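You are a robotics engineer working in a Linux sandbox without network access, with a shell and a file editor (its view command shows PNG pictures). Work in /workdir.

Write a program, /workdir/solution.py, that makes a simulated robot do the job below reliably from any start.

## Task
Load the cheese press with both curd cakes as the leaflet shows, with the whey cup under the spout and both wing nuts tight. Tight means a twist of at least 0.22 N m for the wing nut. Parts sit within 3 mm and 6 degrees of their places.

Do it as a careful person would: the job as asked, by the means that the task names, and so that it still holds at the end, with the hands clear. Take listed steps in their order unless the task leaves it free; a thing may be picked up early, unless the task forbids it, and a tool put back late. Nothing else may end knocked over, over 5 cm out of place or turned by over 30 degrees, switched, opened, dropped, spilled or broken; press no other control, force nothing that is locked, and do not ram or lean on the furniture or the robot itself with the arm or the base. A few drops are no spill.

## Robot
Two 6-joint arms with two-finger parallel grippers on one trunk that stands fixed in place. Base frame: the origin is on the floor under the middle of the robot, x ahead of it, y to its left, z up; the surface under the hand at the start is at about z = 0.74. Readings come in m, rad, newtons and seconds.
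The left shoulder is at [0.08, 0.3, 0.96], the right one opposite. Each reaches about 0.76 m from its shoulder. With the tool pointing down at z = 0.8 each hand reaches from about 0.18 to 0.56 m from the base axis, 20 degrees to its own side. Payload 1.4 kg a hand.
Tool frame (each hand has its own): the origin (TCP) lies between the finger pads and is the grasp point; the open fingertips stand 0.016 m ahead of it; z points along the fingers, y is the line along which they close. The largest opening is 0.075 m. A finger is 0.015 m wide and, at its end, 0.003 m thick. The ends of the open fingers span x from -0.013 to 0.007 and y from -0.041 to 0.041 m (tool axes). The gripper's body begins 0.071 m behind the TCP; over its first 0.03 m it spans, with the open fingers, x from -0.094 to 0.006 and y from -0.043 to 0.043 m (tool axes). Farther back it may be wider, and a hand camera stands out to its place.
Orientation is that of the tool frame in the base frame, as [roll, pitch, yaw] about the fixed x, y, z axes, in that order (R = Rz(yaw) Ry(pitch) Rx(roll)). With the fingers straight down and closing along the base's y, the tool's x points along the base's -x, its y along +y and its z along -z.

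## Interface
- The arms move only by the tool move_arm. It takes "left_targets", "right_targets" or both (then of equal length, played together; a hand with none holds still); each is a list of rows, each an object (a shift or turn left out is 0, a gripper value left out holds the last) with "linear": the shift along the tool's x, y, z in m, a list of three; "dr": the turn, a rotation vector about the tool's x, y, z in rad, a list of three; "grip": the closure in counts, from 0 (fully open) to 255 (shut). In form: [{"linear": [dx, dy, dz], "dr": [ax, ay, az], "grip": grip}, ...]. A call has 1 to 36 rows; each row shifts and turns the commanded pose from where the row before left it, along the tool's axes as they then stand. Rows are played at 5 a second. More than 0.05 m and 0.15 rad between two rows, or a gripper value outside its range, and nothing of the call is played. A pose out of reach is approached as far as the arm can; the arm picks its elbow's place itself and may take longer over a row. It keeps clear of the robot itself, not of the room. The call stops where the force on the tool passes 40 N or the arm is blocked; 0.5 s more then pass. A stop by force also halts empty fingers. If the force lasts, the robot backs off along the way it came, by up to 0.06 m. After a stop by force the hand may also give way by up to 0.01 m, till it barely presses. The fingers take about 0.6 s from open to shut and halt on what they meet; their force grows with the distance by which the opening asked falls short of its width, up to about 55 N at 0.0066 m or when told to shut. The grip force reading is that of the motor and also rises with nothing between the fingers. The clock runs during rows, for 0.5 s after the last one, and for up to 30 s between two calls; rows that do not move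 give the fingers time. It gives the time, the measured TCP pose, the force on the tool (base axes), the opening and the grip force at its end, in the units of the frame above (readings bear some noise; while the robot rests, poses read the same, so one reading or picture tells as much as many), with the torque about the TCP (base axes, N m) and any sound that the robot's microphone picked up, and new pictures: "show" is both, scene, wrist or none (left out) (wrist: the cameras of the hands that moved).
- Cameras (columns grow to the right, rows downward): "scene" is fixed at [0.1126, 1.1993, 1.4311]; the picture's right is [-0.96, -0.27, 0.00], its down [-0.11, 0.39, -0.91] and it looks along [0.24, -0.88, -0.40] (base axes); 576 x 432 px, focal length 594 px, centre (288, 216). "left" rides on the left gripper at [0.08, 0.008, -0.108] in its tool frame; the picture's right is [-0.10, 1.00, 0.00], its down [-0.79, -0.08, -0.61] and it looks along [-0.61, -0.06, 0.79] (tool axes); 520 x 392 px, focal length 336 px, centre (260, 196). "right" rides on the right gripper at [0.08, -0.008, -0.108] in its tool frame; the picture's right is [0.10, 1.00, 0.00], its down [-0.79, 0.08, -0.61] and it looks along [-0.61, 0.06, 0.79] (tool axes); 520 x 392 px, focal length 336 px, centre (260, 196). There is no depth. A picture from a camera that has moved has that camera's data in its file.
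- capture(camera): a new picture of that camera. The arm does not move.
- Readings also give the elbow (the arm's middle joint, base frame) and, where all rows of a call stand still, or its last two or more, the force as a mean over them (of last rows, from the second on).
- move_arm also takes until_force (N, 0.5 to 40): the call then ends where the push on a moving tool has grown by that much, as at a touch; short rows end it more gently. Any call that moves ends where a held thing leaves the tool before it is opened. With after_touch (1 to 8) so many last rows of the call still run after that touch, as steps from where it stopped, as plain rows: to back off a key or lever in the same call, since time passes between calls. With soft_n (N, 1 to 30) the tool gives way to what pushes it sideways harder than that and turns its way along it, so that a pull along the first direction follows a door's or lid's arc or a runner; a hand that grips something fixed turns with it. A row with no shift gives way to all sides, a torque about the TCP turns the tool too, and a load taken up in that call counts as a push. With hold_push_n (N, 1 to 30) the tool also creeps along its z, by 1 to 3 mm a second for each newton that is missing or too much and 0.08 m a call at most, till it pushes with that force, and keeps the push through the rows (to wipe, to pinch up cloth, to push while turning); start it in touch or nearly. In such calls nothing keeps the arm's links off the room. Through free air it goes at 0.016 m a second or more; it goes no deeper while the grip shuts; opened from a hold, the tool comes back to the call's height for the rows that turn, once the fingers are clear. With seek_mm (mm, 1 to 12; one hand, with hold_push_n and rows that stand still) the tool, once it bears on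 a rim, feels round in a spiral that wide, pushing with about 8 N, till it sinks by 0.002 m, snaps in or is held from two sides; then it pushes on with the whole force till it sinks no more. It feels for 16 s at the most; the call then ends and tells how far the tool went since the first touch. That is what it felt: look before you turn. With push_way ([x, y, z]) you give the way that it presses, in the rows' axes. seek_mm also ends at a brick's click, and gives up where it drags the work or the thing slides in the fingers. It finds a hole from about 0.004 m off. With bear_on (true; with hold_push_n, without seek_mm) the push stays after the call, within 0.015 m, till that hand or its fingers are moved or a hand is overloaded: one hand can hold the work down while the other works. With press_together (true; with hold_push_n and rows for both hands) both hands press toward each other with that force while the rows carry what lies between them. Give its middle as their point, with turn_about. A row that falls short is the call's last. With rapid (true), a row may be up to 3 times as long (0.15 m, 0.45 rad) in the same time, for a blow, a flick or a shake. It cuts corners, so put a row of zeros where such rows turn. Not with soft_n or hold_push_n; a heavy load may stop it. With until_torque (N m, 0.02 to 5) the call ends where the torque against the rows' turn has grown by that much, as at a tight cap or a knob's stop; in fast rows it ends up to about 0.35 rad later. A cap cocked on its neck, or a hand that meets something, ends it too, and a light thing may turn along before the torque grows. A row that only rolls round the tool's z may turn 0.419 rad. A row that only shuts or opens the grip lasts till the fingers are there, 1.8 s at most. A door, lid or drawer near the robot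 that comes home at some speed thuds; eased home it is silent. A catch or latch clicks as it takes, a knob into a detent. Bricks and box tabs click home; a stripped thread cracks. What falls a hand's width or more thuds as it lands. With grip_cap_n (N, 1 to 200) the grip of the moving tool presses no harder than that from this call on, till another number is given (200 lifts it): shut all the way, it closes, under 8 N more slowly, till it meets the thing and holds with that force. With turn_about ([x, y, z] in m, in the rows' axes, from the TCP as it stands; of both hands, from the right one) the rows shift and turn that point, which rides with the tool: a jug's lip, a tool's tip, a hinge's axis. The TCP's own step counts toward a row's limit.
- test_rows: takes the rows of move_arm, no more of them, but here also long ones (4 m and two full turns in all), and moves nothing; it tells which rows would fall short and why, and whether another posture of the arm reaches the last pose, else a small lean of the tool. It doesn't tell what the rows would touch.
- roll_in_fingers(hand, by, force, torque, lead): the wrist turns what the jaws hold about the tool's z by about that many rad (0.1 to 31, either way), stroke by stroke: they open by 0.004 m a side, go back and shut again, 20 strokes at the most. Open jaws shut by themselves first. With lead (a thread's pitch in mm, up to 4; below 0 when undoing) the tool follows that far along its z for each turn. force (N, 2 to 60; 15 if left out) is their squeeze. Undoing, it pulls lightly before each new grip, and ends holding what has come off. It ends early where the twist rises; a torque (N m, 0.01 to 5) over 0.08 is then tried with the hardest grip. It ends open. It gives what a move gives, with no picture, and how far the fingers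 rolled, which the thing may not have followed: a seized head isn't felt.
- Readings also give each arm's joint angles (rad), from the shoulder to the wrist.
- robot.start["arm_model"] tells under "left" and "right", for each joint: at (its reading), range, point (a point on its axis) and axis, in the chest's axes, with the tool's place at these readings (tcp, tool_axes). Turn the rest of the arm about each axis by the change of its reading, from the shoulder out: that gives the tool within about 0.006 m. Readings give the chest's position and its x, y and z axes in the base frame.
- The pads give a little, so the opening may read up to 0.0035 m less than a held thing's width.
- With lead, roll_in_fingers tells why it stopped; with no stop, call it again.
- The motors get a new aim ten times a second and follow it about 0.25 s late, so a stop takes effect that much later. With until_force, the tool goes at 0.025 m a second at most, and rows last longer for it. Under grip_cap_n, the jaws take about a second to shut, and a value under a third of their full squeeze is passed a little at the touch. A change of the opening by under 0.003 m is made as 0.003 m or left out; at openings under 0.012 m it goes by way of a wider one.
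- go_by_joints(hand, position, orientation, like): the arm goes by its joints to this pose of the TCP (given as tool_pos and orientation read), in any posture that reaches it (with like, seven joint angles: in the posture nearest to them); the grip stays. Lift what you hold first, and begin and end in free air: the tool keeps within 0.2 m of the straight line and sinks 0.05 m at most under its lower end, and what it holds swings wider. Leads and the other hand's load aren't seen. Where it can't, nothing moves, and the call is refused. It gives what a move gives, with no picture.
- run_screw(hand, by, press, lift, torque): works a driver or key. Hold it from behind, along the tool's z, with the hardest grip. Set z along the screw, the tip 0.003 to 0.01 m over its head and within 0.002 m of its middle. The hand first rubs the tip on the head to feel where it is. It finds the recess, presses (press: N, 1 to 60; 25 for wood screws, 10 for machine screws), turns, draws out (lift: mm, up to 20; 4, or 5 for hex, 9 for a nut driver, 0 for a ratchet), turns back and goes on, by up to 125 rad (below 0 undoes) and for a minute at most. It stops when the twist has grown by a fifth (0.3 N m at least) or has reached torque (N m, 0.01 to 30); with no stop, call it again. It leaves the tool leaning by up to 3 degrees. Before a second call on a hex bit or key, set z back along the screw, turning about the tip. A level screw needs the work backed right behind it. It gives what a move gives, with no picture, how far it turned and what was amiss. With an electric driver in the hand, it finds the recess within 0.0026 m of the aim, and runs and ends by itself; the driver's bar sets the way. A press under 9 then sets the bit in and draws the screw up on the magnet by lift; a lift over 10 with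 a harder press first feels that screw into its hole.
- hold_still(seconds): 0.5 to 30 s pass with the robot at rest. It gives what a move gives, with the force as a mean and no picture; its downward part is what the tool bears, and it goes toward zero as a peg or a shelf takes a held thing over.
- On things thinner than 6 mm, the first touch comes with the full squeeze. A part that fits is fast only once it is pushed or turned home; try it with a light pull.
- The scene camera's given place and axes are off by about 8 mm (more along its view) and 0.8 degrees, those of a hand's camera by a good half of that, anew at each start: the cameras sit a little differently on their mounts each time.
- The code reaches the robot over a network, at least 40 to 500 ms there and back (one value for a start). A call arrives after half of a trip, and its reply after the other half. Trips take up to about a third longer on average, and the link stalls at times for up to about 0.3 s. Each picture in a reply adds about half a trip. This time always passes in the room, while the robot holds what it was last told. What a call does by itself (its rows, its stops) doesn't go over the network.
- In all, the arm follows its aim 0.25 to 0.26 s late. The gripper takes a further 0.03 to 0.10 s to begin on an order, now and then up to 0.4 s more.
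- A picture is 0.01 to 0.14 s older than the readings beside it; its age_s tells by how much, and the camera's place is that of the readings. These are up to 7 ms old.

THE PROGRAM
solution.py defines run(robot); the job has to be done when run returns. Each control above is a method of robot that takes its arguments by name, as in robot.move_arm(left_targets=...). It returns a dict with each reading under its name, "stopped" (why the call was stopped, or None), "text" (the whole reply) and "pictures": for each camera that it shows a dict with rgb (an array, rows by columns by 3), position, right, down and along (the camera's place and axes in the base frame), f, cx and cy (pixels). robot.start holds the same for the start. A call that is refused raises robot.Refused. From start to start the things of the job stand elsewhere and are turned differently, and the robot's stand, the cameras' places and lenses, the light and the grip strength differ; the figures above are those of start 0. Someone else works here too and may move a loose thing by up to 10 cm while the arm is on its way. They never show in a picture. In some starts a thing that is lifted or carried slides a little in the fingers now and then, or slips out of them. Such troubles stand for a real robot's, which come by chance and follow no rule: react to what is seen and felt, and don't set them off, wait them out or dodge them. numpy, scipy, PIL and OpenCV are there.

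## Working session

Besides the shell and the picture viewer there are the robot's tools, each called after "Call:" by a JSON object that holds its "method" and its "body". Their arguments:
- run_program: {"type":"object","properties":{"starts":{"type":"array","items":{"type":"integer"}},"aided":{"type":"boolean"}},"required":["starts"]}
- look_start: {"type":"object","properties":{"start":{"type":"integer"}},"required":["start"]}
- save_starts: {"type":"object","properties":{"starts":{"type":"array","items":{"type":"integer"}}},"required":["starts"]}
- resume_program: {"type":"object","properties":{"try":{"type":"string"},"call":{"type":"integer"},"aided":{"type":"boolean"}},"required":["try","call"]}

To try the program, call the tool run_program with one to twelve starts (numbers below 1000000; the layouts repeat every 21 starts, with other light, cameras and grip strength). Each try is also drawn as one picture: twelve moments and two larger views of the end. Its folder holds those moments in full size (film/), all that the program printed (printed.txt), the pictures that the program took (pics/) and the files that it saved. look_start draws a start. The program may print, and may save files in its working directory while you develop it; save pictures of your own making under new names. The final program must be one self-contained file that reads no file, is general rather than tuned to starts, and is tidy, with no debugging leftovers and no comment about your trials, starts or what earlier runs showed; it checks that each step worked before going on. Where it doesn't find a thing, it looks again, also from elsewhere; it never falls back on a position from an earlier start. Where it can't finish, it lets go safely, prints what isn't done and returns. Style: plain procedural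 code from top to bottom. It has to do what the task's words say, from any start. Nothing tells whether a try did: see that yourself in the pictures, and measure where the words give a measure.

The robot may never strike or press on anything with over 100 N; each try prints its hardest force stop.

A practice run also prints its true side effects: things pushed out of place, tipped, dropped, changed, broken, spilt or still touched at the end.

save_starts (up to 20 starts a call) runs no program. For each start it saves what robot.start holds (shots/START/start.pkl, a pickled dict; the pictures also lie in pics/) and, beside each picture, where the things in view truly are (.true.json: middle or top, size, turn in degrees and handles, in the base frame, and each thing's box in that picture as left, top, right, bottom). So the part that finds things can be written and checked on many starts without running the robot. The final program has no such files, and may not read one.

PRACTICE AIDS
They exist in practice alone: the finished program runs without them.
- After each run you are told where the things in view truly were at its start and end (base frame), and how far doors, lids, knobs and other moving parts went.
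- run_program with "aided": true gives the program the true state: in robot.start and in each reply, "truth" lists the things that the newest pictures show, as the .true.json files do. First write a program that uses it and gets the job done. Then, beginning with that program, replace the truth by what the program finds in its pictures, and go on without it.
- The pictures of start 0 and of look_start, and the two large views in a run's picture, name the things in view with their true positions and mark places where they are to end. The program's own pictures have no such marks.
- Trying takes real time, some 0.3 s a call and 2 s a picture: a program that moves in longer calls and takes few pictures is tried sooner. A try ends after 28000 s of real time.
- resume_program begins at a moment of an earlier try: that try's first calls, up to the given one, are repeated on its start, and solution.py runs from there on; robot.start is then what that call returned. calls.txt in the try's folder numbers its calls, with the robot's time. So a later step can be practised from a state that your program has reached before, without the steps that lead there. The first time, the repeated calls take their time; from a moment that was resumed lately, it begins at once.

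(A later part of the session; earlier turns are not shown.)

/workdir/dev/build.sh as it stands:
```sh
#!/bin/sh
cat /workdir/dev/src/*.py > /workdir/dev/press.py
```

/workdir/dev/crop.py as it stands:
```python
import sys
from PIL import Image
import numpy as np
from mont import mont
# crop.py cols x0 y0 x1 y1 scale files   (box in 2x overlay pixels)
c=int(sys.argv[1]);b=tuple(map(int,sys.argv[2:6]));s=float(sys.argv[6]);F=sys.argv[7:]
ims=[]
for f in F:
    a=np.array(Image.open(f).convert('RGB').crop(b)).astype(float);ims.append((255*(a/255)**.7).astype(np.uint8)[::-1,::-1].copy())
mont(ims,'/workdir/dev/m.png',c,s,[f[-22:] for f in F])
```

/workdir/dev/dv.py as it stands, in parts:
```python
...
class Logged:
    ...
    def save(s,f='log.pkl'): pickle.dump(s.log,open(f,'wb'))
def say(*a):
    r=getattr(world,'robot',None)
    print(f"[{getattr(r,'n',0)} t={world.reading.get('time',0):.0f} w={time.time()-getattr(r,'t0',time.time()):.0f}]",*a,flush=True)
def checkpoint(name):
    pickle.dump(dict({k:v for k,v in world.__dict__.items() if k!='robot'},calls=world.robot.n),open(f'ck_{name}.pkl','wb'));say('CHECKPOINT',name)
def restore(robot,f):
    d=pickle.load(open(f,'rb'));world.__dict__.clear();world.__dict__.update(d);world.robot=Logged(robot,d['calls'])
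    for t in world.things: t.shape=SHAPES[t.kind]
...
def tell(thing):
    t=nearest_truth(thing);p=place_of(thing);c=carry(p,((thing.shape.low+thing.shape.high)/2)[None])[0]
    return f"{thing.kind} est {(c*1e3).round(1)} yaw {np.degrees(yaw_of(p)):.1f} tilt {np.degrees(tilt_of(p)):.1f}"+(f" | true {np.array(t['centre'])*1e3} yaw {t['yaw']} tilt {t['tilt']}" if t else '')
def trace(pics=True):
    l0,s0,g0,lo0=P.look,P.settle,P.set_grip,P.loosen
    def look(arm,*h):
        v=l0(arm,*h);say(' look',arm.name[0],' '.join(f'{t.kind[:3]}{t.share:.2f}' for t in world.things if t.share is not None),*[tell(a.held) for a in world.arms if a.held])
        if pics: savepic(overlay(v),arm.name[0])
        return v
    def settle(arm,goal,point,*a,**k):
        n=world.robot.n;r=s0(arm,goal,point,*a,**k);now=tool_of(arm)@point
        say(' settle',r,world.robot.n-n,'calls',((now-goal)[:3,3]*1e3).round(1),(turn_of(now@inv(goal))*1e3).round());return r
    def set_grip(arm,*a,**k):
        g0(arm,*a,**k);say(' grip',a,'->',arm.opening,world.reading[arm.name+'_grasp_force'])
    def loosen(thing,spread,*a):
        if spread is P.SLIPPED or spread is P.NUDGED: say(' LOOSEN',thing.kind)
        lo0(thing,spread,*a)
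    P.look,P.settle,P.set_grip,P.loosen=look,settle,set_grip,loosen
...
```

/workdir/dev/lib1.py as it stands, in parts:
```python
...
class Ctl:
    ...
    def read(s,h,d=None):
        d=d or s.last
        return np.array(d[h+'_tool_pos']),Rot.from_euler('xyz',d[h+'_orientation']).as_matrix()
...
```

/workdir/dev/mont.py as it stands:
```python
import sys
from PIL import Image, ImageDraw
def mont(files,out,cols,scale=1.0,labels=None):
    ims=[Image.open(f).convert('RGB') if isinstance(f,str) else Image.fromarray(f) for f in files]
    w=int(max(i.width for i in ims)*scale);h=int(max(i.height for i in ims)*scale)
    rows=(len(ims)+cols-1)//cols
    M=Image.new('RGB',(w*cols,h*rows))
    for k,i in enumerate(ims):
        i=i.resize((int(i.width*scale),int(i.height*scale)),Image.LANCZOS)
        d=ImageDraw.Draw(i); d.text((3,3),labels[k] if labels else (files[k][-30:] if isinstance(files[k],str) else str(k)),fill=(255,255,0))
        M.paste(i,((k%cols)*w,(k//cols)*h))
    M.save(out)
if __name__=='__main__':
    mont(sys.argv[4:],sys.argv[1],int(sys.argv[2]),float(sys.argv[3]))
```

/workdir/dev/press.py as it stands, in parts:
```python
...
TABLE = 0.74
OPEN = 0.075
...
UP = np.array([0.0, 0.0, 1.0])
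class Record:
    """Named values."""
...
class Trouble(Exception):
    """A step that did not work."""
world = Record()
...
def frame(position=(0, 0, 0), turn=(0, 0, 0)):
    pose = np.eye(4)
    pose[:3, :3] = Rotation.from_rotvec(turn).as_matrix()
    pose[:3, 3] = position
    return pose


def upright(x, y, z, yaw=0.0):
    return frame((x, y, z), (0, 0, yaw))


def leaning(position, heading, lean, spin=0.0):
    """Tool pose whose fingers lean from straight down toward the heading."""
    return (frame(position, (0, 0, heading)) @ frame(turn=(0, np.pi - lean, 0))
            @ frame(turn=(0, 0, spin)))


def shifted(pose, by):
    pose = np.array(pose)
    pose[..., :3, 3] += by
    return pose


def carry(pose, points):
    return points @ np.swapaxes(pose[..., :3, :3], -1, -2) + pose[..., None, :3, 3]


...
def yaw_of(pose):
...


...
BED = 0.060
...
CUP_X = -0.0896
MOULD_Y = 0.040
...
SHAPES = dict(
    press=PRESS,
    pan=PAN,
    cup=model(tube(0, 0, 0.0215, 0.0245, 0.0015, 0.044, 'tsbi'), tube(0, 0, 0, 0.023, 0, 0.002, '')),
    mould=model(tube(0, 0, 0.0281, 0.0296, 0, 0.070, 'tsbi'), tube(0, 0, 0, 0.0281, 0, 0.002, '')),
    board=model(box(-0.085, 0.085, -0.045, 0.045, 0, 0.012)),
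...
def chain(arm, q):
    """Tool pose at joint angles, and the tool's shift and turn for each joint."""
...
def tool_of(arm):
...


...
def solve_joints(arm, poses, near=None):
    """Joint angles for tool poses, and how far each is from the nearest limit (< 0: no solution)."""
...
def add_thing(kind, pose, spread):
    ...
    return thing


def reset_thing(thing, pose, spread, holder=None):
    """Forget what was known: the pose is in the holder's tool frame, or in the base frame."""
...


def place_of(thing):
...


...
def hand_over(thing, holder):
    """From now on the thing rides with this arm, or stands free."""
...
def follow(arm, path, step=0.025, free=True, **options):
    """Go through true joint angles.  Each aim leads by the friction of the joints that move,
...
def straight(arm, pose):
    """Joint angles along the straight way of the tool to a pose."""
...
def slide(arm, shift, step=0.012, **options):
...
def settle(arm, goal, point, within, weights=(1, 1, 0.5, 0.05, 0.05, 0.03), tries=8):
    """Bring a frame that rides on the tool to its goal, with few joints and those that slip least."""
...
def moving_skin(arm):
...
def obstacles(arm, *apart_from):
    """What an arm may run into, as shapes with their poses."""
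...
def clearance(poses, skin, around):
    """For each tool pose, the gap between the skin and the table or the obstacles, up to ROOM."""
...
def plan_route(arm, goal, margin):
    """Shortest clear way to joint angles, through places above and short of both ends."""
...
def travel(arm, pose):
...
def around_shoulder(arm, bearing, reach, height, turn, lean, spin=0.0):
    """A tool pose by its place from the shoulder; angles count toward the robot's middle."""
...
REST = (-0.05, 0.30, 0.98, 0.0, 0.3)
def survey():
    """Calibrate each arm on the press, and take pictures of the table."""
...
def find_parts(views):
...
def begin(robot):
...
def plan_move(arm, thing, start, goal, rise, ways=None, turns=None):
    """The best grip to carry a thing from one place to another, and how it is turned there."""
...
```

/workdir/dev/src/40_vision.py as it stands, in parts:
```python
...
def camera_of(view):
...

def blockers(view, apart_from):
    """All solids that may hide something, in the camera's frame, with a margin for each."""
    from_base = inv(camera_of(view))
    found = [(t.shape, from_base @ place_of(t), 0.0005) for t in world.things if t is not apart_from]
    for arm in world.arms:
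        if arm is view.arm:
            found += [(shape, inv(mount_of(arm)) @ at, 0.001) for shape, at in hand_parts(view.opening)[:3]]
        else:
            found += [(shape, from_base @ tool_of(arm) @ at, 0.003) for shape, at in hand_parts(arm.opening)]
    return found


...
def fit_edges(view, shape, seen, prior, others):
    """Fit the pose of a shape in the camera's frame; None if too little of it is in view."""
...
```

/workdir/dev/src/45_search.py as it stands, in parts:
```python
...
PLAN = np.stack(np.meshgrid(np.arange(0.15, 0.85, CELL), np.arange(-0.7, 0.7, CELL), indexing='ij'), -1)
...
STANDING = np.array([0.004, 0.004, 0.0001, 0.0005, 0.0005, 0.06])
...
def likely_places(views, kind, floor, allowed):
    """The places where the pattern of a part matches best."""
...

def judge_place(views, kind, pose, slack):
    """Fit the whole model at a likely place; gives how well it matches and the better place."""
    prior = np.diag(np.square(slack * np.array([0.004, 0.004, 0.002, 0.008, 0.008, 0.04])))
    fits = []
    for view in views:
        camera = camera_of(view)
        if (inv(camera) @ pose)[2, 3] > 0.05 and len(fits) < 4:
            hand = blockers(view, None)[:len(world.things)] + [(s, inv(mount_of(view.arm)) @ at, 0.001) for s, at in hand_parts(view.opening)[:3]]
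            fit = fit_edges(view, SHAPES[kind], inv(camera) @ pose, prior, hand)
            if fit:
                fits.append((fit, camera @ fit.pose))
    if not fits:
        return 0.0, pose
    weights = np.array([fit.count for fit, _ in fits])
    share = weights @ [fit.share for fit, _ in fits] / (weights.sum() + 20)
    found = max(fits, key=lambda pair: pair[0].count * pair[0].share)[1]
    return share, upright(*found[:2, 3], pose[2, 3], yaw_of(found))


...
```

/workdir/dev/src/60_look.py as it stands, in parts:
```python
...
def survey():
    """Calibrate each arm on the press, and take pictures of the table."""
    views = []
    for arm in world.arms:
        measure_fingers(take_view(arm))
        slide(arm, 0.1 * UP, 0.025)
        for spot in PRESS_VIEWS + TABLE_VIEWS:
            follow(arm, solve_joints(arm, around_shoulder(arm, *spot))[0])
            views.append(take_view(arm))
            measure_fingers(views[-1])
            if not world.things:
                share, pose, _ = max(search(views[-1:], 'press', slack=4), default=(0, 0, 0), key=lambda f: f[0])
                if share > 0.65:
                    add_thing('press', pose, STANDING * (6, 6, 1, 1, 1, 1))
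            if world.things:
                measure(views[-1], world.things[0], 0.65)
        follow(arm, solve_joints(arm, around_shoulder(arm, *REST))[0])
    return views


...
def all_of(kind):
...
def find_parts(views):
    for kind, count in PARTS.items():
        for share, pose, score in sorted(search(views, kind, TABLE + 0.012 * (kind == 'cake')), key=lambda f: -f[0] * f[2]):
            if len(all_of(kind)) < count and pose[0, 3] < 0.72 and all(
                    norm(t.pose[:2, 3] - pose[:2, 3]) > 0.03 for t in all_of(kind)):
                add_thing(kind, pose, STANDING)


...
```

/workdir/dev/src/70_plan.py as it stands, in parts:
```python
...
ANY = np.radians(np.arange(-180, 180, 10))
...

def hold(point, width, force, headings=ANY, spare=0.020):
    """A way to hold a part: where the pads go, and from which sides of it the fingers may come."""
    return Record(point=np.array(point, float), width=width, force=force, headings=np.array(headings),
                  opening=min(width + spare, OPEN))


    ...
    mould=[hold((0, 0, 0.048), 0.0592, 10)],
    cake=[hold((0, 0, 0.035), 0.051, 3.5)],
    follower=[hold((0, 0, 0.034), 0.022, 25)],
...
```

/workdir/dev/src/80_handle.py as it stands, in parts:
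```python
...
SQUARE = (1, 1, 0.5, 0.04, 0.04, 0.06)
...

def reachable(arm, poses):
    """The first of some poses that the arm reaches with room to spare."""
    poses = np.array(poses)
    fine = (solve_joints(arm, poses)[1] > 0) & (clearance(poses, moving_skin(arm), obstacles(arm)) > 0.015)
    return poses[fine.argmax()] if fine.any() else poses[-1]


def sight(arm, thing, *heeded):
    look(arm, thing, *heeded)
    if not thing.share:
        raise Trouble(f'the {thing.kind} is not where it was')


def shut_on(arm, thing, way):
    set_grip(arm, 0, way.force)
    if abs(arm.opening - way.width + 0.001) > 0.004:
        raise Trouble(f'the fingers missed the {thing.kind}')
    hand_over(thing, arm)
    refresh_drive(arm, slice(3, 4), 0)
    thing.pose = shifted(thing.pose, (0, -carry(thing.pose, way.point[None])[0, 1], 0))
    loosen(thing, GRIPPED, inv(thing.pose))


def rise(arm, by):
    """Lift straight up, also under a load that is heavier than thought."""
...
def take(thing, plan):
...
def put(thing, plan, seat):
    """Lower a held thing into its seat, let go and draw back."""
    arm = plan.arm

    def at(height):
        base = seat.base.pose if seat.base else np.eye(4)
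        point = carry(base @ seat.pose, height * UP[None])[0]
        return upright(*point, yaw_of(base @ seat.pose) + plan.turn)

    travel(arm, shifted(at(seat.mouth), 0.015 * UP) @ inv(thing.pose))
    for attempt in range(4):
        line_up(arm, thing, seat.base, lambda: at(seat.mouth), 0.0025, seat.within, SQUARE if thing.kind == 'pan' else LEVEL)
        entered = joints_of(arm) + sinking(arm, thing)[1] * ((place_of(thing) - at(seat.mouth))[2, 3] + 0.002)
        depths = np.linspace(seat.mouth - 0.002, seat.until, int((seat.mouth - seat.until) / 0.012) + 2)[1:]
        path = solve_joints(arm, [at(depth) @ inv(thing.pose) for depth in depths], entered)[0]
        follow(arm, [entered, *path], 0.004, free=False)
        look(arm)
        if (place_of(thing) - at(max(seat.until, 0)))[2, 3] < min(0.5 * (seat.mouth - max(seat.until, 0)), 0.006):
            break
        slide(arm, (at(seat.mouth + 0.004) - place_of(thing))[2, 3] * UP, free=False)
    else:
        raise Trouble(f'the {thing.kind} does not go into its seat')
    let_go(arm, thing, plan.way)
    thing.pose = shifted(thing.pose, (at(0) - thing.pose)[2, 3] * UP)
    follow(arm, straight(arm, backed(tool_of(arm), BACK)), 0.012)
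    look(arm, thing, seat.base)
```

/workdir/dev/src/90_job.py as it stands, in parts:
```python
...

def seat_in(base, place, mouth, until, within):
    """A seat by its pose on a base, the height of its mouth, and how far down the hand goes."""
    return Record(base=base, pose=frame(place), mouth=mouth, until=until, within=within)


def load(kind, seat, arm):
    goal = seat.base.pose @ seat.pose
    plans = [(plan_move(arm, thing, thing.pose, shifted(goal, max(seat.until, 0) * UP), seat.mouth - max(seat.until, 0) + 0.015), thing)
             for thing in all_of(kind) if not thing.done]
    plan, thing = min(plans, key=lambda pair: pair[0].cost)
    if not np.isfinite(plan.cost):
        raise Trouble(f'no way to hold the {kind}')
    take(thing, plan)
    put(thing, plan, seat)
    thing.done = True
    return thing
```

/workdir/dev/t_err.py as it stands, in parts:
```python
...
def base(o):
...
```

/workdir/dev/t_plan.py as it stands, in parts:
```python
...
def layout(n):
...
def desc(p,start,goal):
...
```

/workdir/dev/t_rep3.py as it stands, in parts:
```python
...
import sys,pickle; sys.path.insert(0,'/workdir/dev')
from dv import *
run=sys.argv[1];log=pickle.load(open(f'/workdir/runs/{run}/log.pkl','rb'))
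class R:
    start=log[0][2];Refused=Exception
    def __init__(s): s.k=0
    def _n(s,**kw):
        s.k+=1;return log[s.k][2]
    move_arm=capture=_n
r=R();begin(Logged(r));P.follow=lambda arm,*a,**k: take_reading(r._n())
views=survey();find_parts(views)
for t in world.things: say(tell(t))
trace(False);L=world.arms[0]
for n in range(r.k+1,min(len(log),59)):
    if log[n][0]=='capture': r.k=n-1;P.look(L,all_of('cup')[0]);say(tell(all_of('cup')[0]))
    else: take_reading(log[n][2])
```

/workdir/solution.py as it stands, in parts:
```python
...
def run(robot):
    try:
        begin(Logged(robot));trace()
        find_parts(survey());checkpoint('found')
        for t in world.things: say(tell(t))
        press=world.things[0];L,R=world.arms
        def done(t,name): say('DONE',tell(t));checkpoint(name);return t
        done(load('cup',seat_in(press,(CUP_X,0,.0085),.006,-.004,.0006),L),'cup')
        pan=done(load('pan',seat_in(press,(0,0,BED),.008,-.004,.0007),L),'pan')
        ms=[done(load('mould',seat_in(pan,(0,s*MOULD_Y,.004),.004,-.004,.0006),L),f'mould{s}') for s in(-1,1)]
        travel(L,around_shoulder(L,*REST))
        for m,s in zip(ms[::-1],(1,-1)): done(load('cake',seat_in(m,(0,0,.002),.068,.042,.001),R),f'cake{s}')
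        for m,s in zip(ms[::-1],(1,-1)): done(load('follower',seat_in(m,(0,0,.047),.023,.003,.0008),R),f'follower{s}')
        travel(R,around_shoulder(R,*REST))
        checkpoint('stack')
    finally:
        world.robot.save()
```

```bash
cd /workdir/dev; python - <<'EOF'
s=open('src/45_search.py').read()
a=s.index('def judge_place');
s=s[:a]+'''def judge_place(views, kind, pose, slack, apart_from):
    """Fit the whole model at a likely place; gives how well it matches and the better place."""
    prior = np.diag(np.square(slack * np.array([0.004, 0.004, 0.002, 0.008, 0.008, 0.04])))
    fits = []
    for view in sorted(views, key=lambda view: norm(camera_of(view)[:3, 3] - pose[:3, 3])):
        seen = inv(camera_of(view)) @ pose
        if seen[2, 3] > 0.05 and len(fits) < 4:
            fit = fit_edges(view, SHAPES[kind], seen, prior, blockers(view, apart_from, False))
            if fit:
                fits.append((fit, camera_of(view) @ fit.pose))
    if not fits:
        return 0.0, pose
    weights = np.array([fit.count for fit, _ in fits])
    share = weights @ [fit.share for fit, _ in fits] / (weights.sum() + 12)
    found = max(fits, key=lambda pair: pair[0].count * pair[0].share)[1]
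    return share, upright(*found[:2, 3], pose[2, 3], yaw_of(found))


def search(views, kind, floor=TABLE, within=2.0, slack=1.0, apart_from=None):
    """Places of a kind of part where nothing else is known to stand, the clearest first.
    A thing that is missed is sought within some way of where it was."""
    allowed = np.ones(PLAN.shape[:2], np.float32)
    if apart_from:
        allowed *= norm(PLAN - place_of(apart_from)[:2, 3], axis=2) < within
    cells = np.c_[PLAN.reshape(-1, 2), np.full(allowed.size, floor + 0.004)]
    for thing in world.things:
        if thing is not apart_from and not thing.holder:
            local = carry(inv(thing.pose), cells)
            inside = ((local > thing.shape.low - (0.006, 0.006, 0)) & (local < thing.shape.high + (0.006, 0.006, 0))).all(1)
            allowed[inside.reshape(allowed.shape)] = 0
    found = []
    for score, pose in likely_places(views, kind, floor, allowed):
        share, pose = judge_place(views, kind, pose, slack, apart_from)
        found.append(Record(share=share, pose=pose, score=score * share))
    return sorted(found, key=lambda place: -place.score)


'''
open('src/45_search.py','w').write(s)
s=open('src/40_vision.py').read()
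s=s.replace("def blockers(view, apart_from):","def blockers(view, apart_from, fresh=True):").replace("        else:\n            found += [(shape, from_base @ tool_of","        elif fresh:\n            found += [(shape, from_base @ tool_of")
open('src/40_vision.py','w').write(s)
s=open('src/60_look.py').read()
s=s.replace('''                share, pose, _ = max(search(views[-1:], 'press', slack=4), default=(0, 0, 0), key=lambda f: f[0])
                if share > 0.65:
                    add_thing('press', pose, STANDING * (6, 6, 1, 1, 1, 1))
''','''                for place in sorted(search(views[-1:], 'press', slack=4), key=lambda place: -place.share)[:1]:
                    if place.share > 0.65:
                        add_thing('press', place.pose, STANDING * (6, 6, 1, 1, 1, 1))
''')
s=s.replace('''        for share, pose, score in sorted(search(views, kind, TABLE + 0.012 * (kind == 'cake')), key=lambda f: -f[0] * f[2]):
            if len(all_of(kind)) < count and pose[0, 3] < 0.72 and all(
                    norm(t.pose[:2, 3] - pose[:2, 3]) > 0.03 for t in all_of(kind)):
                add_thing(kind, pose, STANDING)
''','''        for place in search(views, kind, TABLE + 0.012 * (kind == 'cake')):
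            if len(all_of(kind)) < count and place.pose[0, 3] < 0.72 and all(
                    norm(t.pose[:2, 3] - place.pose[:2, 3]) > 0.03 for t in all_of(kind)):
                add_thing(kind, place.pose, STANDING)


def reachable(arm, poses):
    """The first of some poses that the arm reaches with room to spare."""
    poses = np.array(poses)
    fine = (solve_joints(arm, poses)[1] > 0) & (clearance(poses, moving_skin(arm), obstacles(arm)) > 0.015)
    return poses[fine.argmax()] if fine.any() else poses[-1]


def overlook(arm, point, aside):
    """A tool pose from which the camera shows the table around a point."""
    heading = np.arctan2(*(point - arm.base)[1::-1]) + aside
    return reachable(arm, [leaning((0, 0, 0), heading, lean) + shifted(np.zeros((4, 4)), (
        point[0] - short * np.cos(heading), point[1] - short * np.sin(heading), height))
        for height in (0.92, 0.96, 1.0) for short, lean in ((0.07, 0.05), (0.13, 0.25), (0.2, 0.45), (0.28, 0.6))])


def spot(thing, views, within, least):
    """Search views for a thing that is not where it was."""
    floors = (TABLE, TABLE + 0.012) if thing.kind == 'cake' else (TABLE,)
    places = [place for floor in floors for place in search(views, thing.kind, floor, within, apart_from=thing)]
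    best = max([place for place in places if place.share > least], key=lambda place: place.score, default=None)
    if best:
        reset_thing(thing, best.pose, STANDING)
    return best is not None


def find_again(arm, thing):
    """Look for a thing from above its last place, then from the sides of that."""
    point, views = place_of(thing)[:3, 3], []
    for aside, step in ((0, (0, 0, 0)), (0.5, (0.08, 0, 0)), (-0.5, (-0.08, 0, 0)), (0, (0, 0.1, 0)), (0, (0, -0.1, 0))):
        try:
            travel(arm, overlook(arm, point + step, aside))
        except Trouble:
            continue
        views.append(look(arm))
        if spot(thing, views, 0.12 + 0.04 * len(views), 0.64):
            return
    raise Trouble(f'the {thing.kind} cannot be found')
''')
open('src/60_look.py','w').write(s)

s=open('src/80_handle.py').read()
a=s.index('def reachable');b=s.index('def sight');s=s[:a]+s[b:]
s=s.replace("        slide(arm, (at(seat.mouth + 0.004) - place_of(thing))[2, 3] * UP, free=False)\n","        rise(arm, max((at(seat.mouth + 0.006) - place_of(thing))[2, 3], 0.008))\n")
open('src/80_handle.py','w').write(s)

s=open('src/90_job.py').read()
a=s.index('def load')
s=s[:a]+'''def load(kind, seat, arm):
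    for attempt in range(4):
        goal = seat.base.pose @ seat.pose
        plans = [(plan_move(arm, thing, thing.pose, shifted(goal, max(seat.until, 0) * UP), seat.mouth - max(seat.until, 0) + 0.015), thing)
                 for thing in all_of(kind) if not thing.done]
        plan, thing = min(plans, key=lambda pair: pair[0].cost)
        if not np.isfinite(plan.cost):
            raise Trouble(f'no way to hold the {kind}')
        try:
            take(thing, plan)
            put(thing, plan, seat)
            thing.done = True
            return thing
        except Trouble as trouble:
            print(f'Trying again: {trouble}.')
            if arm.held and arm.opening > plan.way.width - 0.005:
                raise
            if arm.held:
                hand_over(thing, None)
            set_grip(arm, OPEN)
            rise(arm, 0.04)
            find_again(arm, thing)
    raise Trouble(f'the {kind} could not be put in')


'''
open('src/90_job.py','w').write(s)
s=open('dv.py').read()
s=s.replace("    P.look,P.settle,","""    se0=P.search
    def search(views,kind,*a,**k):
        r=se0(views,kind,*a,**k);say(' search',kind,[(round(float(p.share),2),round(float(p.score),2),(p.pose[:2,3]*1e3).round().astype(int).tolist()) for p in r[:4]]);return r
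    P.search=search
    P.look,P.settle,""")
open('dv.py','w').write(s)
EOF
sh build.sh; cat > t_z.py <<'EOF'
from t_plan import *
for n in (0,3,2):
    layout(n);L=world.arms[0];pr=world.things[0].pose;pan=all_of('pan')[0];all_of('cup')[0].pose=pr@frame((CUP_X,0,.0085))
    p=plan_move(L,pan,pan.pose,pr@frame((0,0,BED)),.023);print(desc(p,pan.pose,pr))
    L.q=solve_joints(L,pan.pose@p.grip)[0][0];L.opening=.024;hand_over(pan,L);L.q=solve_joints(L,shifted(tool_of(L),.025*UP))[0][0]
    goal=pr@frame((0,0,.083))@inv(pan.pose);g=solve_joints(L,goal)[0][0];print(clearance(goal[None],moving_skin(L),obstacles(L)))
    for m in(.022,.012):
        t0=time.time();r=plan_route(L,g,m);print(m,None if r is None else chain(L,r)[0][:,:3,3],time.time()-t0)
EOF
python t_z.py
```

```text
l2.7 l15 h20>0
[0.01]
0.022 None 6.112893581390381
0.012 None 5.304399251937866
l2.7 l15 h-1>0
[0.01]
0.022 None 6.275346517562866
0.012 None 6.299756050109863
l2.5 l10 h4>0
[0.01]
0.022 None 5.496013164520264
0.012 None 5.719555616378784
```

```bash
cd /workdir/dev; python - <<'EOF'
s=open('src/80_handle.py').read()
s=s.replace('''    travel(arm, shifted(at(seat.mouth), 0.015 * UP) @ inv(thing.pose))
''','''    travel(arm, at(seat.mouth + 0.015) @ frame((-seat.front, 0, 0)) @ inv(thing.pose))
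    if seat.front:
        sight(arm, thing, seat.base)
        settle(arm, at(seat.mouth + 0.015) @ frame((-seat.front, 0, 0)), thing.pose, 0.002, SQUARE, 3)
        follow(arm, straight(arm, at(seat.mouth + 0.012) @ inv(thing.pose)), 0.012)
''')
open('src/80_handle.py','w').write(s)
s=open('src/90_job.py').read()
s=s.replace("until, within):","until, within, front=0.0):").replace("within=within)","within=within, front=front)")
open('src/90_job.py','w').write(s)
s=open('../solution.py').read().replace(".008,-.004,.0007)",".008,-.004,.0007,.065)");open('../solution.py','w').write(s)
s=open('t_z.py').read().replace("(0,0,.083)","(-.065,0,.083)").replace("(0,3,2)","(0,3,2,5,7,9)");open('t_z.py','w').write(s)
EOF
sh build.sh; python t_z.py
```

```text
l2.7 l15 h20>0
[0.02]
0.022 [[0.49 0.24 0.88]
 [0.33 0.18 0.85]
 [0.42 0.   0.84]] 1.6719415187835693
0.012 [[0.54 0.24 0.83]
 [0.43 0.25 0.88]
 [0.39 0.15 0.85]
 [0.42 0.   0.84]] 1.3662192821502686
l2.7 l15 h-1>0
[0.02]
0.022 [[0.52 0.23 0.88]
 [0.41 0.25 0.88]
 [0.38 0.03 0.88]
 [0.42 0.   0.84]] 1.6752204895019531
0.012 [[0.52 0.23 0.88]
 [0.41 0.25 0.88]
 [0.38 0.15 0.85]
 [0.42 0.   0.84]] 1.6603333950042725
l2.5 l10 h4>0
[0.02]
0.022 [[0.32 0.23 0.9 ]
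 [0.42 0.05 0.84]] 0.8849434852600098
0.012 [[0.47 0.33 0.83]
 [0.39 0.21 0.85]
 [0.42 0.05 0.84]] 0.5843260288238525
l2.7 l15 h11>0
[0.02]
0.022 [[0.49 0.27 0.88]
 [0.33 0.19 0.85]
 [0.42 0.   0.84]] 1.5727648735046387
0.012 [[0.54 0.26 0.83]
 [0.43 0.27 0.88]
 [0.4  0.16 0.85]
 [0.42 0.   0.84]] 1.392742395401001
l2.8 l25 h-30>0
[0.02]
0.022 [[ 0.43  0.32  0.87]
 [ 0.37  0.03  0.88]
 [ 0.41 -0.    0.84]] 2.704286575317383
0.012 [[ 0.56  0.32  0.82]
 [ 0.36  0.2   0.91]
 [ 0.41 -0.    0.84]] 2.830385208129883
l3.2 l30 h24>0
[0.02]
0.022 [[0.46 0.25 0.87]
 [0.27 0.12 0.88]
 [0.41 0.   0.84]] 4.412029027938843
0.012 [[0.46 0.25 0.87]
 [0.38 0.16 0.86]
 [0.41 0.   0.84]] 2.0735199451446533
```

Call:
{"method": "run_program", "body": {"starts": [0,1], "aided": true}}

```text
start 0: the program crashed; ended at 476 s after 230 calls; force stops 0; side effects: none; picture: runs/013_start0/film.png
truly, at the start (base frame, m): whey pan middle [0.579, 0.25, 0.749], turned -70.0 degrees; cheese mould middle [0.331, 0.287, 0.775], turned -122.0 degrees; curd cake middle [0.337, -0.179, 0.774], turned -101.0 degrees; wooden follower middle [0.45, -0.178, 0.767], turned -63.0 degrees; cheese mould middle [0.442, 0.234, 0.775], turned -88.0 degrees; curd cake middle [0.321, -0.262, 0.774], turned -101.0 degrees; wooden follower middle [0.504, -0.297, 0.767], turned -80.0 degrees; pressure bar middle [0.576, -0.388, 0.748], turned -9.0 degrees; whey cup middle [0.605, 0.403, 0.762], turned -64.0 degrees; wing nut middle [0.477, -0.482, 0.751], turned -127.0 degrees; wing nut middle [0.386, -0.352, 0.751], turned -98.0 degrees; curd board middle [0.329, -0.22, 0.746], turned -101.0 degrees
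truly, at the end (base frame, m): whey pan middle [0.524, 0.0, 0.811], turned -91.0 degrees; cheese mould middle [0.54, 0.04, 0.841], turned -65.0 degrees; curd cake middle [0.334, -0.178, 0.774], turned -101.0 degrees; wooden follower middle [0.45, -0.178, 0.767], turned -63.0 degrees; cheese mould middle [0.539, -0.04, 0.841], turned -170.0 degrees; curd cake middle [0.321, -0.262, 0.774], turned -101.0 degrees; wooden follower middle [0.504, -0.297, 0.767], turned -80.0 degrees; pressure bar middle [0.576, -0.388, 0.748], turned -9.0 degrees; whey cup middle [0.449, 0.0, 0.772], turned -43.0 degrees; wing nut middle [0.477, -0.482, 0.751], turned -127.0 degrees; wing nut middle [0.386, -0.352, 0.751], turned -98.0 degrees; curd board middle [0.329, -0.22, 0.746], turned -101.0 degrees
]  search cake [(0.75, 0.51, [336, -181]), (0.74, 0.28, [335, -182]), (0.74, 0.16, [336, -182]), (0.74, 0.14, [336, -182])]
[201 t=415 w=402]  grip (0.071,) -> 0.0711 0.1
[203 t=419 w=405]  look r pre0.60 cak0.63 mou0.69 fol0.00 pan0.70
[205 t=422 w=408]  LOOSEN cake
[205 t=422 w=408]  look r pre0.89 cak0.88 cak0.86 mou0.84 fol0.95 pan0.87 cup0.84
[207 t=426 w=411]  look r pre0.80 cak0.78 cak0.98 fol0.90 pan0.78 cup0.69
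[208 t=428 w=412]  settle True 1 calls [-0.4 -0.4  0.1] [-11.  11.   8.]
[209 t=431 w=415]  grip (0, 3.5) -> 0.0433 5.8
Trying again: the fingers missed the cake.
[210 t=433 w=416]  grip (0.075,) -> 0.075 0.1
[213 t=440 w=421]  look r pre0.95 cak0.92 cak0.91 fol0.96 bar0.00 pan0.67 cup0.95 nut0.91
[213 t=440 w=421]  search cake [(0.43, 0.04, [463, -294]), (0.16, 0.01, [214, -179]), (0.1, 0.01, [358, -70]), (0.08, 0.01, [200, -188])]
[213 t=440 w=421]  search cake [(0.75, 0.51, [336, -181]), (0.76, 0.29, [335, -182]), (0.74, 0.16, [336, -182]), (0.75, 0.15, [334, -182])]
[214 t=444 w=425]  grip (0.071,) -> 0.0711 0.1
[216 t=448 w=428]  look r pre0.90 cak0.89 mou0.94 mou0.91 fol0.92 pan0.85 cup0.80
[218 t=451 w=431]  look r pre0.89 cak0.86 cak0.96 mou0.82 fol0.96 pan0.87 cup0.96
[220 t=454 w=433]  look r pre0.58 cak0.72 cak0.98 fol0.80 pan0.73 cup0.80
[225 t=463 w=439]  settle False 5 calls [-2.7 -0.7 -0.1] [-3. 16.  6.]
[226 t=467 w=441]  grip (0, 3.5) -> 0.0433 5.6
Trying again: the fingers missed the cake.
[227 t=468 w=443]  grip (0.075,) -> 0.075 0.1
[230 t=475 w=448]  look r pre0.96 cak0.89 cak0.00 fol0.99 fol0.00 pan0.73 cup0.91 nut0.94
[230 t=475 w=449]  search cake [(0.42, 0.04, [464, -294]), (0.28, 0.03, [242, -266]), (0.17, 0.02, [458, -213]), (0.17, 0.02, [212, -179])]
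[230 t=475 w=449]  search cake [(0.73, 0.5, [334, -181]), (0.73, 0.25, [333, -181]), (0.73, 0.18, [333, -181]), (0.73, 0.14, [333, -181])]
Traceback (most recent call last):
  File "solution.py", line 14, in run
    for m,s in zip(ms[::-1],(1,-1)): done(load('cake',seat_in(m,(0,0,.002),.068,.042,.001),R),f'cake{s}')
                                          ~~~~^^^^^^^^^^^^^^^^^^^^^^^^^^^^^^^^^^^^^^^^^^^^^^^
  File "/workdir/dev/press.py", line 1324, in load
    raise Trouble(f'the {kind} could not be put in')
press.Trouble: the cake could not be put in

start 1: the program crashed; ended at 526 s after 224 calls; force stops 0; side effects: none; picture: runs/013_start1/film.png
truly, at the start (base frame, m): whey pan middle [0.627, 0.311, 0.749], turned -119.0 degrees; cheese mould middle [0.36, 0.304, 0.775], turned -90.0 degrees; curd cake middle [0.361, -0.185, 0.774], turned -66.0 degrees; wooden follower middle [0.617, -0.219, 0.767], turned -102.0 degrees; cheese mould middle [0.464, 0.199, 0.775], turned -83.0 degrees; curd cake middle [0.395, -0.262, 0.774], turned -66.0 degrees; wooden follower middle [0.529, -0.211, 0.767], turned -83.0 degrees; pressure bar middle [0.546, -0.385, 0.748], turned 10.0 degrees; whey cup middle [0.457, 0.439, 0.762], turned -113.0 degrees; wing nut middle [0.314, -0.457, 0.751], turned -97.0 degrees; wing nut middle [0.489, -0.465, 0.751], turned -101.0 degrees; curd board middle [0.378, -0.224, 0.746], turned -66.0 degrees
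truly, at the end (base frame, m): whey pan middle [0.524, -0.001, 0.811], turned -90.0 degrees; cheese mould middle [0.54, 0.038, 0.841], turned -150.0 degrees; curd cake middle [0.361, -0.185, 0.774], turned -66.0 degrees; wooden follower middle [0.617, -0.219, 0.767], turned -102.0 degrees; cheese mould middle [0.54, -0.042, 0.841], turned -54.0 degrees; curd cake middle [0.397, -0.262, 0.774], turned -65.0 degrees; wooden follower middle [0.529, -0.211, 0.767], turned -83.0 degrees; pressure bar middle [0.546, -0.385, 0.748], turned 10.0 degrees; whey cup middle [0.448, 0.0, 0.772], turned -83.0 degrees; wing nut middle [0.314, -0.457, 0.751], turned -97.0 degrees; wing nut middle [0.489, -0.465, 0.751], turned -101.0 degrees; curd board middle [0.378, -0.224, 0.746], turned -66.0 degrees
(0.76, 0.5, [386, -264]), (0.75, 0.26, [385, -264]), (0.75, 0.13, [385, -264]), (0.76, 0.09, [386, -264])]
[194 t=456 w=422]  grip (0.071,) -> 0.0711 0.0
[196 t=461 w=426]  look r cak0.95 fol1.00 fol0.93 bar0.96 nut0.80 nut0.73
[198 t=464 w=428]  look r boa0.87 cak0.95 cak0.94 fol0.89 fol0.96 bar0.94 nut0.86 nut0.68
[200 t=468 w=431]  look r boa0.84 cak0.88 cak0.95 fol0.84 bar0.91 nut0.92
[205 t=479 w=437]  settle False 5 calls [-1.   0.2 -2. ] [ 5. 13. -6.]
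[206 t=482 w=439]  grip (0, 3.5) -> 0.0445 3.8
Trying again: the fingers missed the cake.
[207 t=484 w=441]  grip (0.075,) -> 0.0749 0.1
[210 t=491 w=446]  look r pre0.96 boa0.00 cak0.77 cak0.75 mou1.00 fol0.71 bar0.98 cup0.83 nut0.88
[210 t=491 w=446]  search cake [(0.19, 0.02, [287, -239]), (0.2, 0.02, [400, -153]), (0.16, 0.01, [276, -214]), (0.16, 0.01, [443, -351])]
[210 t=491 w=447]  search cake [(0.74, 0.48, [387, -263]), (0.71, 0.25, [386, -263]), (0.66, 0.11, [385, -263]), (0.72, 0.09, [386, -263])]
[211 t=496 w=451]  grip (0.071,) -> 0.0711 0.0
[213 t=501 w=455]  look r cak0.95 fol0.99 fol0.95 bar0.96 nut0.86 nut0.73
[215 t=504 w=458]  look r boa0.85 cak0.93 cak0.95 fol0.95 fol0.97 bar0.94 nut0.85 nut0.65
[217 t=508 w=461]  look r boa0.87 cak0.90 fol0.00 fol0.00 bar0.87 nut0.90
[219 t=513 w=464]  settle True 2 calls [-0.3  0.1  0.1] [-1.  3. -6.]
[220 t=516 w=466]  grip (0, 3.5) -> 0.0445 3.7
Trying again: the fingers missed the cake.
[221 t=518 w=468]  grip (0.075,) -> 0.0749 0.1
[224 t=525 w=474]  look r pre0.96 boa0.00 cak0.75 cak0.67 mou0.96 fol0.67 fol0.77 bar0.95 pan0.68 cup0.85 nut0.86
[224 t=525 w=474]  search cake [(0.2, 0.03, [287, -240]), (0.16, 0.02, [276, -215]), (0.17, 0.01, [433, -350]), (0.17, 0.01, [402, -160])]
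[224 t=525 w=475]  search cake [(0.75, 0.49, [387, -263]), (0.76, 0.26, [386, -263]), (0.67, 0.13, [385, -263]), (0.72, 0.12, [386, -263])]
Traceback (most recent call last):
  File "solution.py", line 14, in run
    for m,s in zip(ms[::-1],(1,-1)): done(load('cake',seat_in(m,(0,0,.002),.068,.042,.001),R),f'cake{s}')
                                          ~~~~^^^^^^^^^^^^^^^^^^^^^^^^^^^^^^^^^^^^^^^^^^^^^^^
  File "/workdir/dev/press.py", line 1324, in load
    raise Trouble(f'the {kind} could not be put in')
press.Trouble: the cake could not be put in
```

```bash
cd /workdir/dev; grep -E "DONE|Trying|LOOSEN|grip|settle F" ../runs/013_start1/printed.txt | cut -c1-150 | head -70; python crop.py 3 200 80 880 620 0.9 ../runs/013_start0/ov/020{3,5,7}_r.jpg ../runs/013_start1/ov/0{196,198,200}_r.jpg
```

```text
[47 t=126 w=119]  grip (0.0688,) -> 0.0692 0.1
[53 t=137 w=128]  LOOSEN cup
[55 t=143 w=132]  grip (0, 12) -> 0.0483 14.5
[59 t=154 w=146]  settle False 0 calls [-3.7 -2.2 13.2] [ -6.   7. -18.]
[64 t=163 w=156]  settle False 0 calls [ 1.1 -0.5  0.3] [-2. -9. 21.]
[71 t=176 w=171]  grip (0.058800000000000005,) -> 0.0593 0.0
[73 t=179 w=175] DONE cup est [442.5  -1.1 770.7] yaw 30.5 tilt 0.8 | true [448.   0. 772.] yaw -83.0 tilt 0
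[74 t=182 w=176]  grip (0.043800000000000006,) -> 0.0441 0.0
[78 t=192 w=185]  LOOSEN pan
[85 t=207 w=196]  settle False 5 calls [-2.4 -0.7 -2.6] [-1.  0.  1.]
[86 t=208 w=198]  grip (0, 200) -> 0.0236 55.1
[93 t=228 w=223]  settle False 0 calls [ 0.9  1.7 13.4] [ 0. -7.  7.]
[99 t=240 w=236]  grip (0.033800000000000004,) -> 0.0338 0.1
[101 t=244 w=239] DONE pan est [514.8  -2.3 810.2] yaw -0.0 tilt 0.6 | true [524.  -1. 811.] yaw -90.0 tilt 0
[102 t=249 w=244]  grip (0.075,) -> 0.0749 0.0
[111 t=271 w=260]  grip (0, 10) -> 0.0589 9.8
[115 t=280 w=271]  settle False 0 calls [ 2.8  4.6 10.5] [ 1. -3. -1.]
[120 t=289 w=280]  settle False 0 calls [-1.1 -0.3 -2.2] [ -5.  10. -50.]
[123 t=294 w=285]  LOOSEN pan
[123 t=294 w=286]  settle False 0 calls [-1.6  0.5 -0.6] [ -0.   0. -51.]
[128 t=303 w=294]  LOOSEN pan
[128 t=303 w=295]  settle False 0 calls [ 1.3 -1.  -0.2] [-11.   5. -33.]
[134 t=315 w=306]  grip (0.0692,) -> 0.0688 0.1
[136 t=318 w=309] DONE mould est [531.6 -43.3 840.6] yaw 30.1 tilt 0.4 | true [540. -42. 841.] yaw -54.0 tilt 0
[137 t=322 w=313]  grip (0.075,) -> 0.0749 0.0
[148 t=349 w=331]  grip (0, 10) -> 0.0585 9.5
[152 t=358 w=341]  settle False 0 calls [-2.5  1.6 10.8] [-1.  4. -1.]
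[157 t=366 w=350]  settle False 0 calls [ 0.1  1.2 -0.4] [3. 3. 9.]
[162 t=376 w=360]  grip (0.0692,) -> 0.0695 0.0
[164 t=379 w=363] DONE mould est [531.6  37.1 840.6] yaw -59.8 tilt 0.1 | true [540.  38. 841.] yaw -150.0 tilt 0
[166 t=388 w=371]  grip (0.071,) -> 0.0711 0.1
[175 t=408 w=385]  grip (0, 3.5) -> 0.0456 3.0
Trying again: the fingers missed the cake.
[176 t=410 w=386]  grip (0.075,) -> 0.0749 0.0
[180 t=422 w=398]  grip (0.071,) -> 0.0707 0.1
[189 t=442 w=411]  grip (0, 3.5) -> 0.0452 2.4
Trying again: the fingers missed the cake.
[190 t=444 w=413]  grip (0.075,) -> 0.0749 0.1
[194 t=456 w=422]  grip (0.071,) -> 0.0711 0.0
[205 t=479 w=437]  settle False 5 calls [-1.   0.2 -2. ] [ 5. 13. -6.]
[206 t=482 w=439]  grip (0, 3.5) -> 0.0445 3.8
Trying again: the fingers missed the cake.
[207 t=484 w=441]  grip (0.075,) -> 0.0749 0.1
[211 t=496 w=451]  grip (0.071,) -> 0.0711 0.0
[220 t=516 w=466]  grip (0, 3.5) -> 0.0445 3.7
Trying again: the fingers missed the cake.
[221 t=518 w=468]  grip (0.075,) -> 0.0749 0.1
```

View /workdir/dev/m.png

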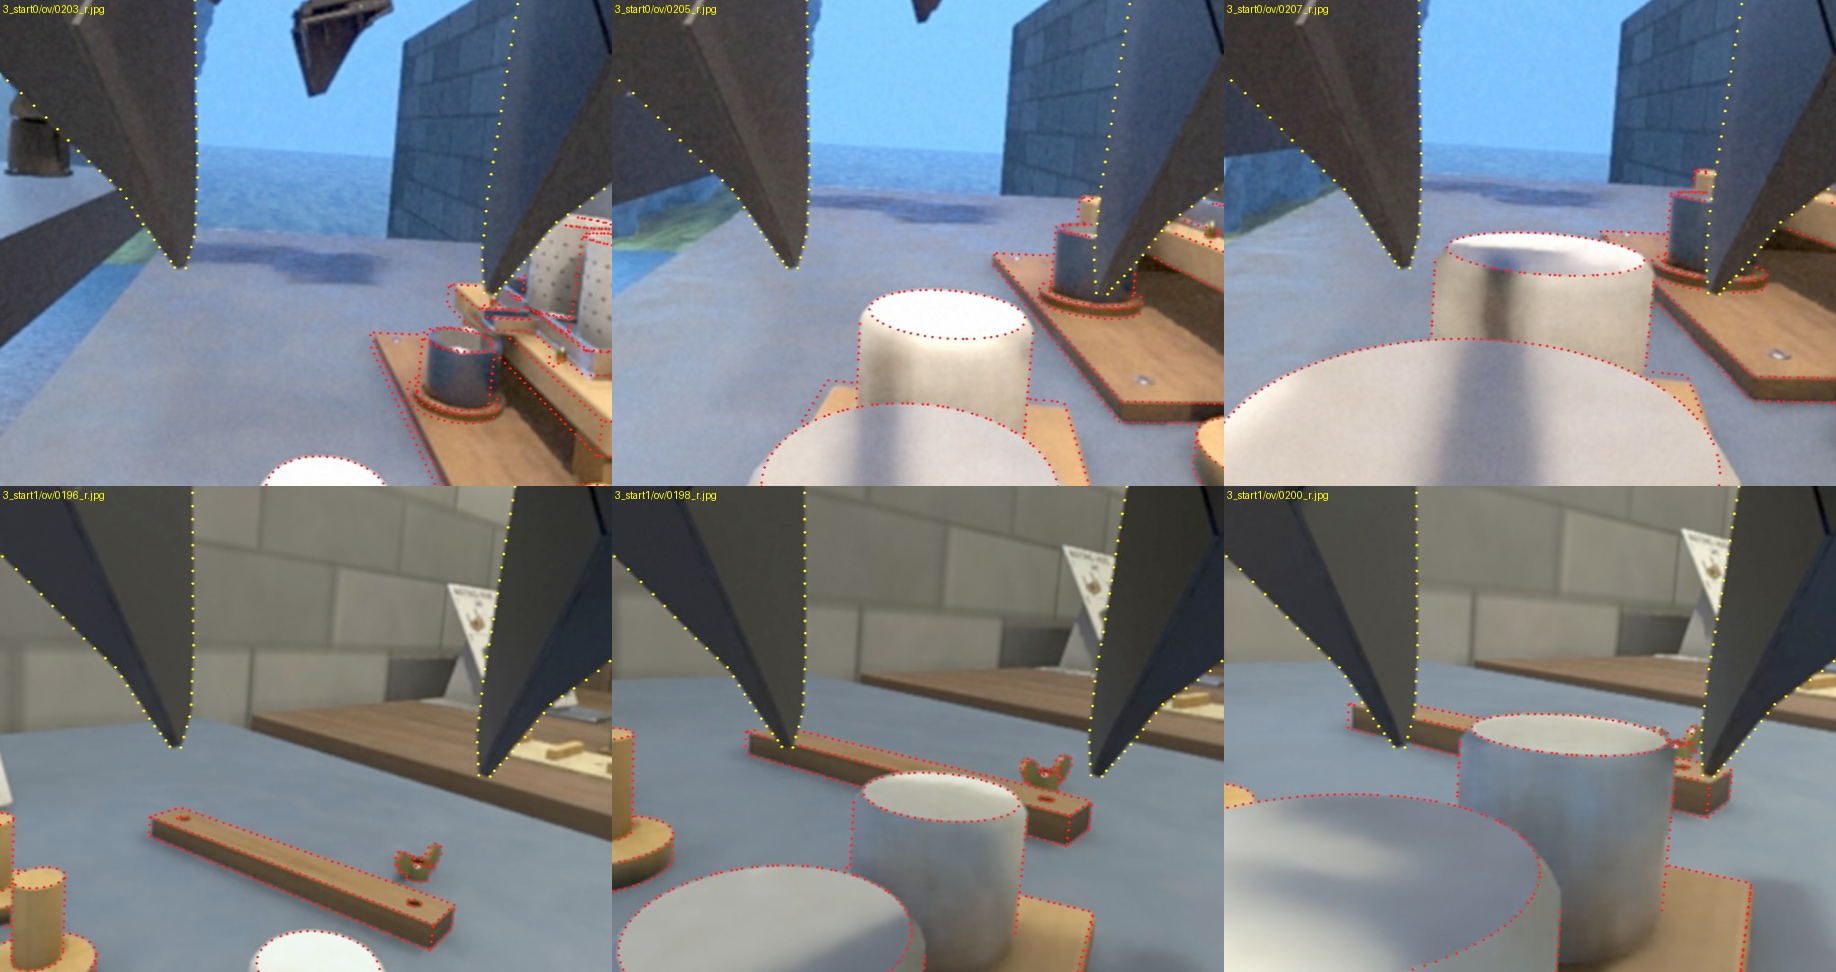

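```bash
cd /workdir/dev; python - <<'EOF'
s=open('src/70_plan.py').read()
s=s.replace("def hold(point, width, force, headings=ANY, spare=0.020):","def hold(point, width, force, headings=ANY, spare=0.020, give=0.001):").replace("opening=min(width + spare, OPEN))","opening=min(width + spare, OPEN), gripped=width - give)")
s=s.replace("0.051, 3.5)","0.051, 2.5, give=0.0055)")
open('src/70_plan.py','w').write(s)
s=open('src/80_handle.py').read().replace("abs(arm.opening - way.width + 0.001)","abs(arm.opening - way.gripped)");open('src/80_handle.py','w').write(s)
s=open('src/90_job.py').read().replace("plan.way.width - 0.005","plan.way.gripped - 0.004");open('src/90_job.py','w').write(s)
open('steps.py','w').write('''from dv import *
def steps():
    press=lambda:world.things[0];L=lambda:world.arms[0];R=lambda:world.arms[1]
    mould=lambda s:min(all_of('mould'),key=lambda t:-s*t.pose[1,3])
    rest=lambda a:travel(a,around_shoulder(a,*REST))
    S=[('found',lambda:find_parts(survey())),
       ('cup',lambda:load('cup',seat_in(press(),(CUP_X,0,.0085),.006,-.004,.0006),L())),
       ('pan',lambda:load('pan',seat_in(press(),(0,0,BED),.008,-.004,.0007,.065),L()))]
    S+=[(f'mould{s}',lambda s=s:load('mould',seat_in(all_of('pan')[0],(0,s*MOULD_Y,.004),.004,-.004,.0006),L())) for s in(-1,1)]
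    S+=[('restl',lambda:rest(L()))]
    S+=[(f'cake{s}',lambda s=s:load('cake',seat_in(mould(s),(0,0,.002),.068,.042,.001),R())) for s in(1,-1)]
    S+=[(f'follower{s}',lambda s=s:load('follower',seat_in(mould(s),(0,0,.047),.023,.003,.0008),R())) for s in(1,-1)]
    S+=[('stack',lambda:rest(R()))]
    return S
def go(robot,run=None,ck=None,more=(),until=None):
    try:
        if run: restore(robot,f'/workdir/runs/{run}/ck_{ck}.pkl')
        else: begin(Logged(robot))
        trace();S=steps()+list(more)
        if run: S=S[[n for n,f in S].index(ck)+1:]
        for n,f in S:
            t=f()
            if isinstance(t,Record): say('DONE',tell(t))
            checkpoint(n)
            if n==until: break
    except Exception as e:
        import traceback;tb=traceback.extract_tb(e.__traceback__);say('FAILED',repr(e),[f'{f.name}:{f.lineno}' for f in tb[1:]])
    finally:
        world.robot.save()
''')
s=open('dv.py').read()
s=s.replace('''*a,flush=True)''','''*a,flush=True,file=LOG if a and str(a[0]).startswith(' ') or a[0]=='CHECKPOINT' else BOTH)''')
s=s.replace("def say(*a):","""class _L:
    def __init__(s,out): s.out=out
    def write(s,x):
        if s.out or 'runs/' not in os.getcwd(): sys.stdout.write(x)
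        if 'runs/' in os.getcwd(): open('trace.txt','a').write(x)
    def flush(s): sys.stdout.flush()
LOG,BOTH=_L(0),_L(1)
def say(*a):""")
open('dv.py','w').write(s)
EOF
sh build.sh; cat > ../solution.py <<'EOF'
import sys; sys.path.insert(0,'/workdir/dev')
from steps import *
def run(robot): go(robot,'013_start1','mould1')
EOF
grep CHECKPOINT ../runs/013_start1/printed.txt
```

```text
[46 t=96 w=101] CHECKPOINT found
[73 t=179 w=175] CHECKPOINT cup
[101 t=244 w=239] CHECKPOINT pan
[136 t=318 w=309] CHECKPOINT mould-1
[164 t=379 w=363] CHECKPOINT mould1
```

Call:
{"method": "resume_program", "body": {"try": "013_start1", "call": 164, "aided": true}}

```text
start 1: the program ran to its end; ended at 435 s after 23 calls; force stops 0; side effects: press curd is still touched; picture: runs/014_start1/film.png
truly, at the start (base frame, m): whey pan middle [0.627, 0.311, 0.749], turned -119.0 degrees; cheese mould middle [0.36, 0.304, 0.775], turned -90.0 degrees; curd cake middle [0.361, -0.185, 0.774], turned -66.0 degrees; wooden follower middle [0.617, -0.219, 0.767], turned -102.0 degrees; cheese mould middle [0.464, 0.199, 0.775], turned -83.0 degrees; curd cake middle [0.395, -0.262, 0.774], turned -66.0 degrees; wooden follower middle [0.529, -0.211, 0.767], turned -83.0 degrees; pressure bar middle [0.546, -0.385, 0.748], turned 10.0 degrees; whey cup middle [0.457, 0.439, 0.762], turned -113.0 degrees; wing nut middle [0.314, -0.457, 0.751], turned -97.0 degrees; wing nut middle [0.489, -0.465, 0.751], turned -101.0 degrees; curd board middle [0.378, -0.224, 0.746], turned -66.0 degrees
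truly, at the end (base frame, m): whey pan middle [0.524, -0.001, 0.811], turned -90.0 degrees; cheese mould middle [0.54, 0.038, 0.841], turned -150.0 degrees; curd cake middle [0.361, -0.185, 0.774], turned -66.0 degrees; wooden follower middle [0.617, -0.219, 0.767], turned -102.0 degrees; cheese mould middle [0.54, -0.042, 0.841], turned -54.0 degrees; curd cake middle [0.542, 0.038, 0.901], turned 29.0 degrees; wooden follower middle [0.529, -0.211, 0.767], turned -83.0 degrees; pressure bar middle [0.546, -0.385, 0.748], turned 10.0 degrees; whey cup middle [0.448, 0.0, 0.772], turned -83.0 degrees; wing nut middle [0.314, -0.457, 0.751], turned -97.0 degrees; wing nut middle [0.489, -0.465, 0.751], turned -101.0 degrees; press leaflet middle [0.835, -0.061, 0.873], turned -79.0 degrees; curd board middle [0.378, -0.224, 0.746], turned -66.0 degrees
Trying again: the cake is not where it was.
[187 t=434 w=57] FAILED Trouble('the cake is not where it was') ['<lambda>:11', 'load:1312', 'put:1278', 'line_up:1250', 'sight:1201']
```

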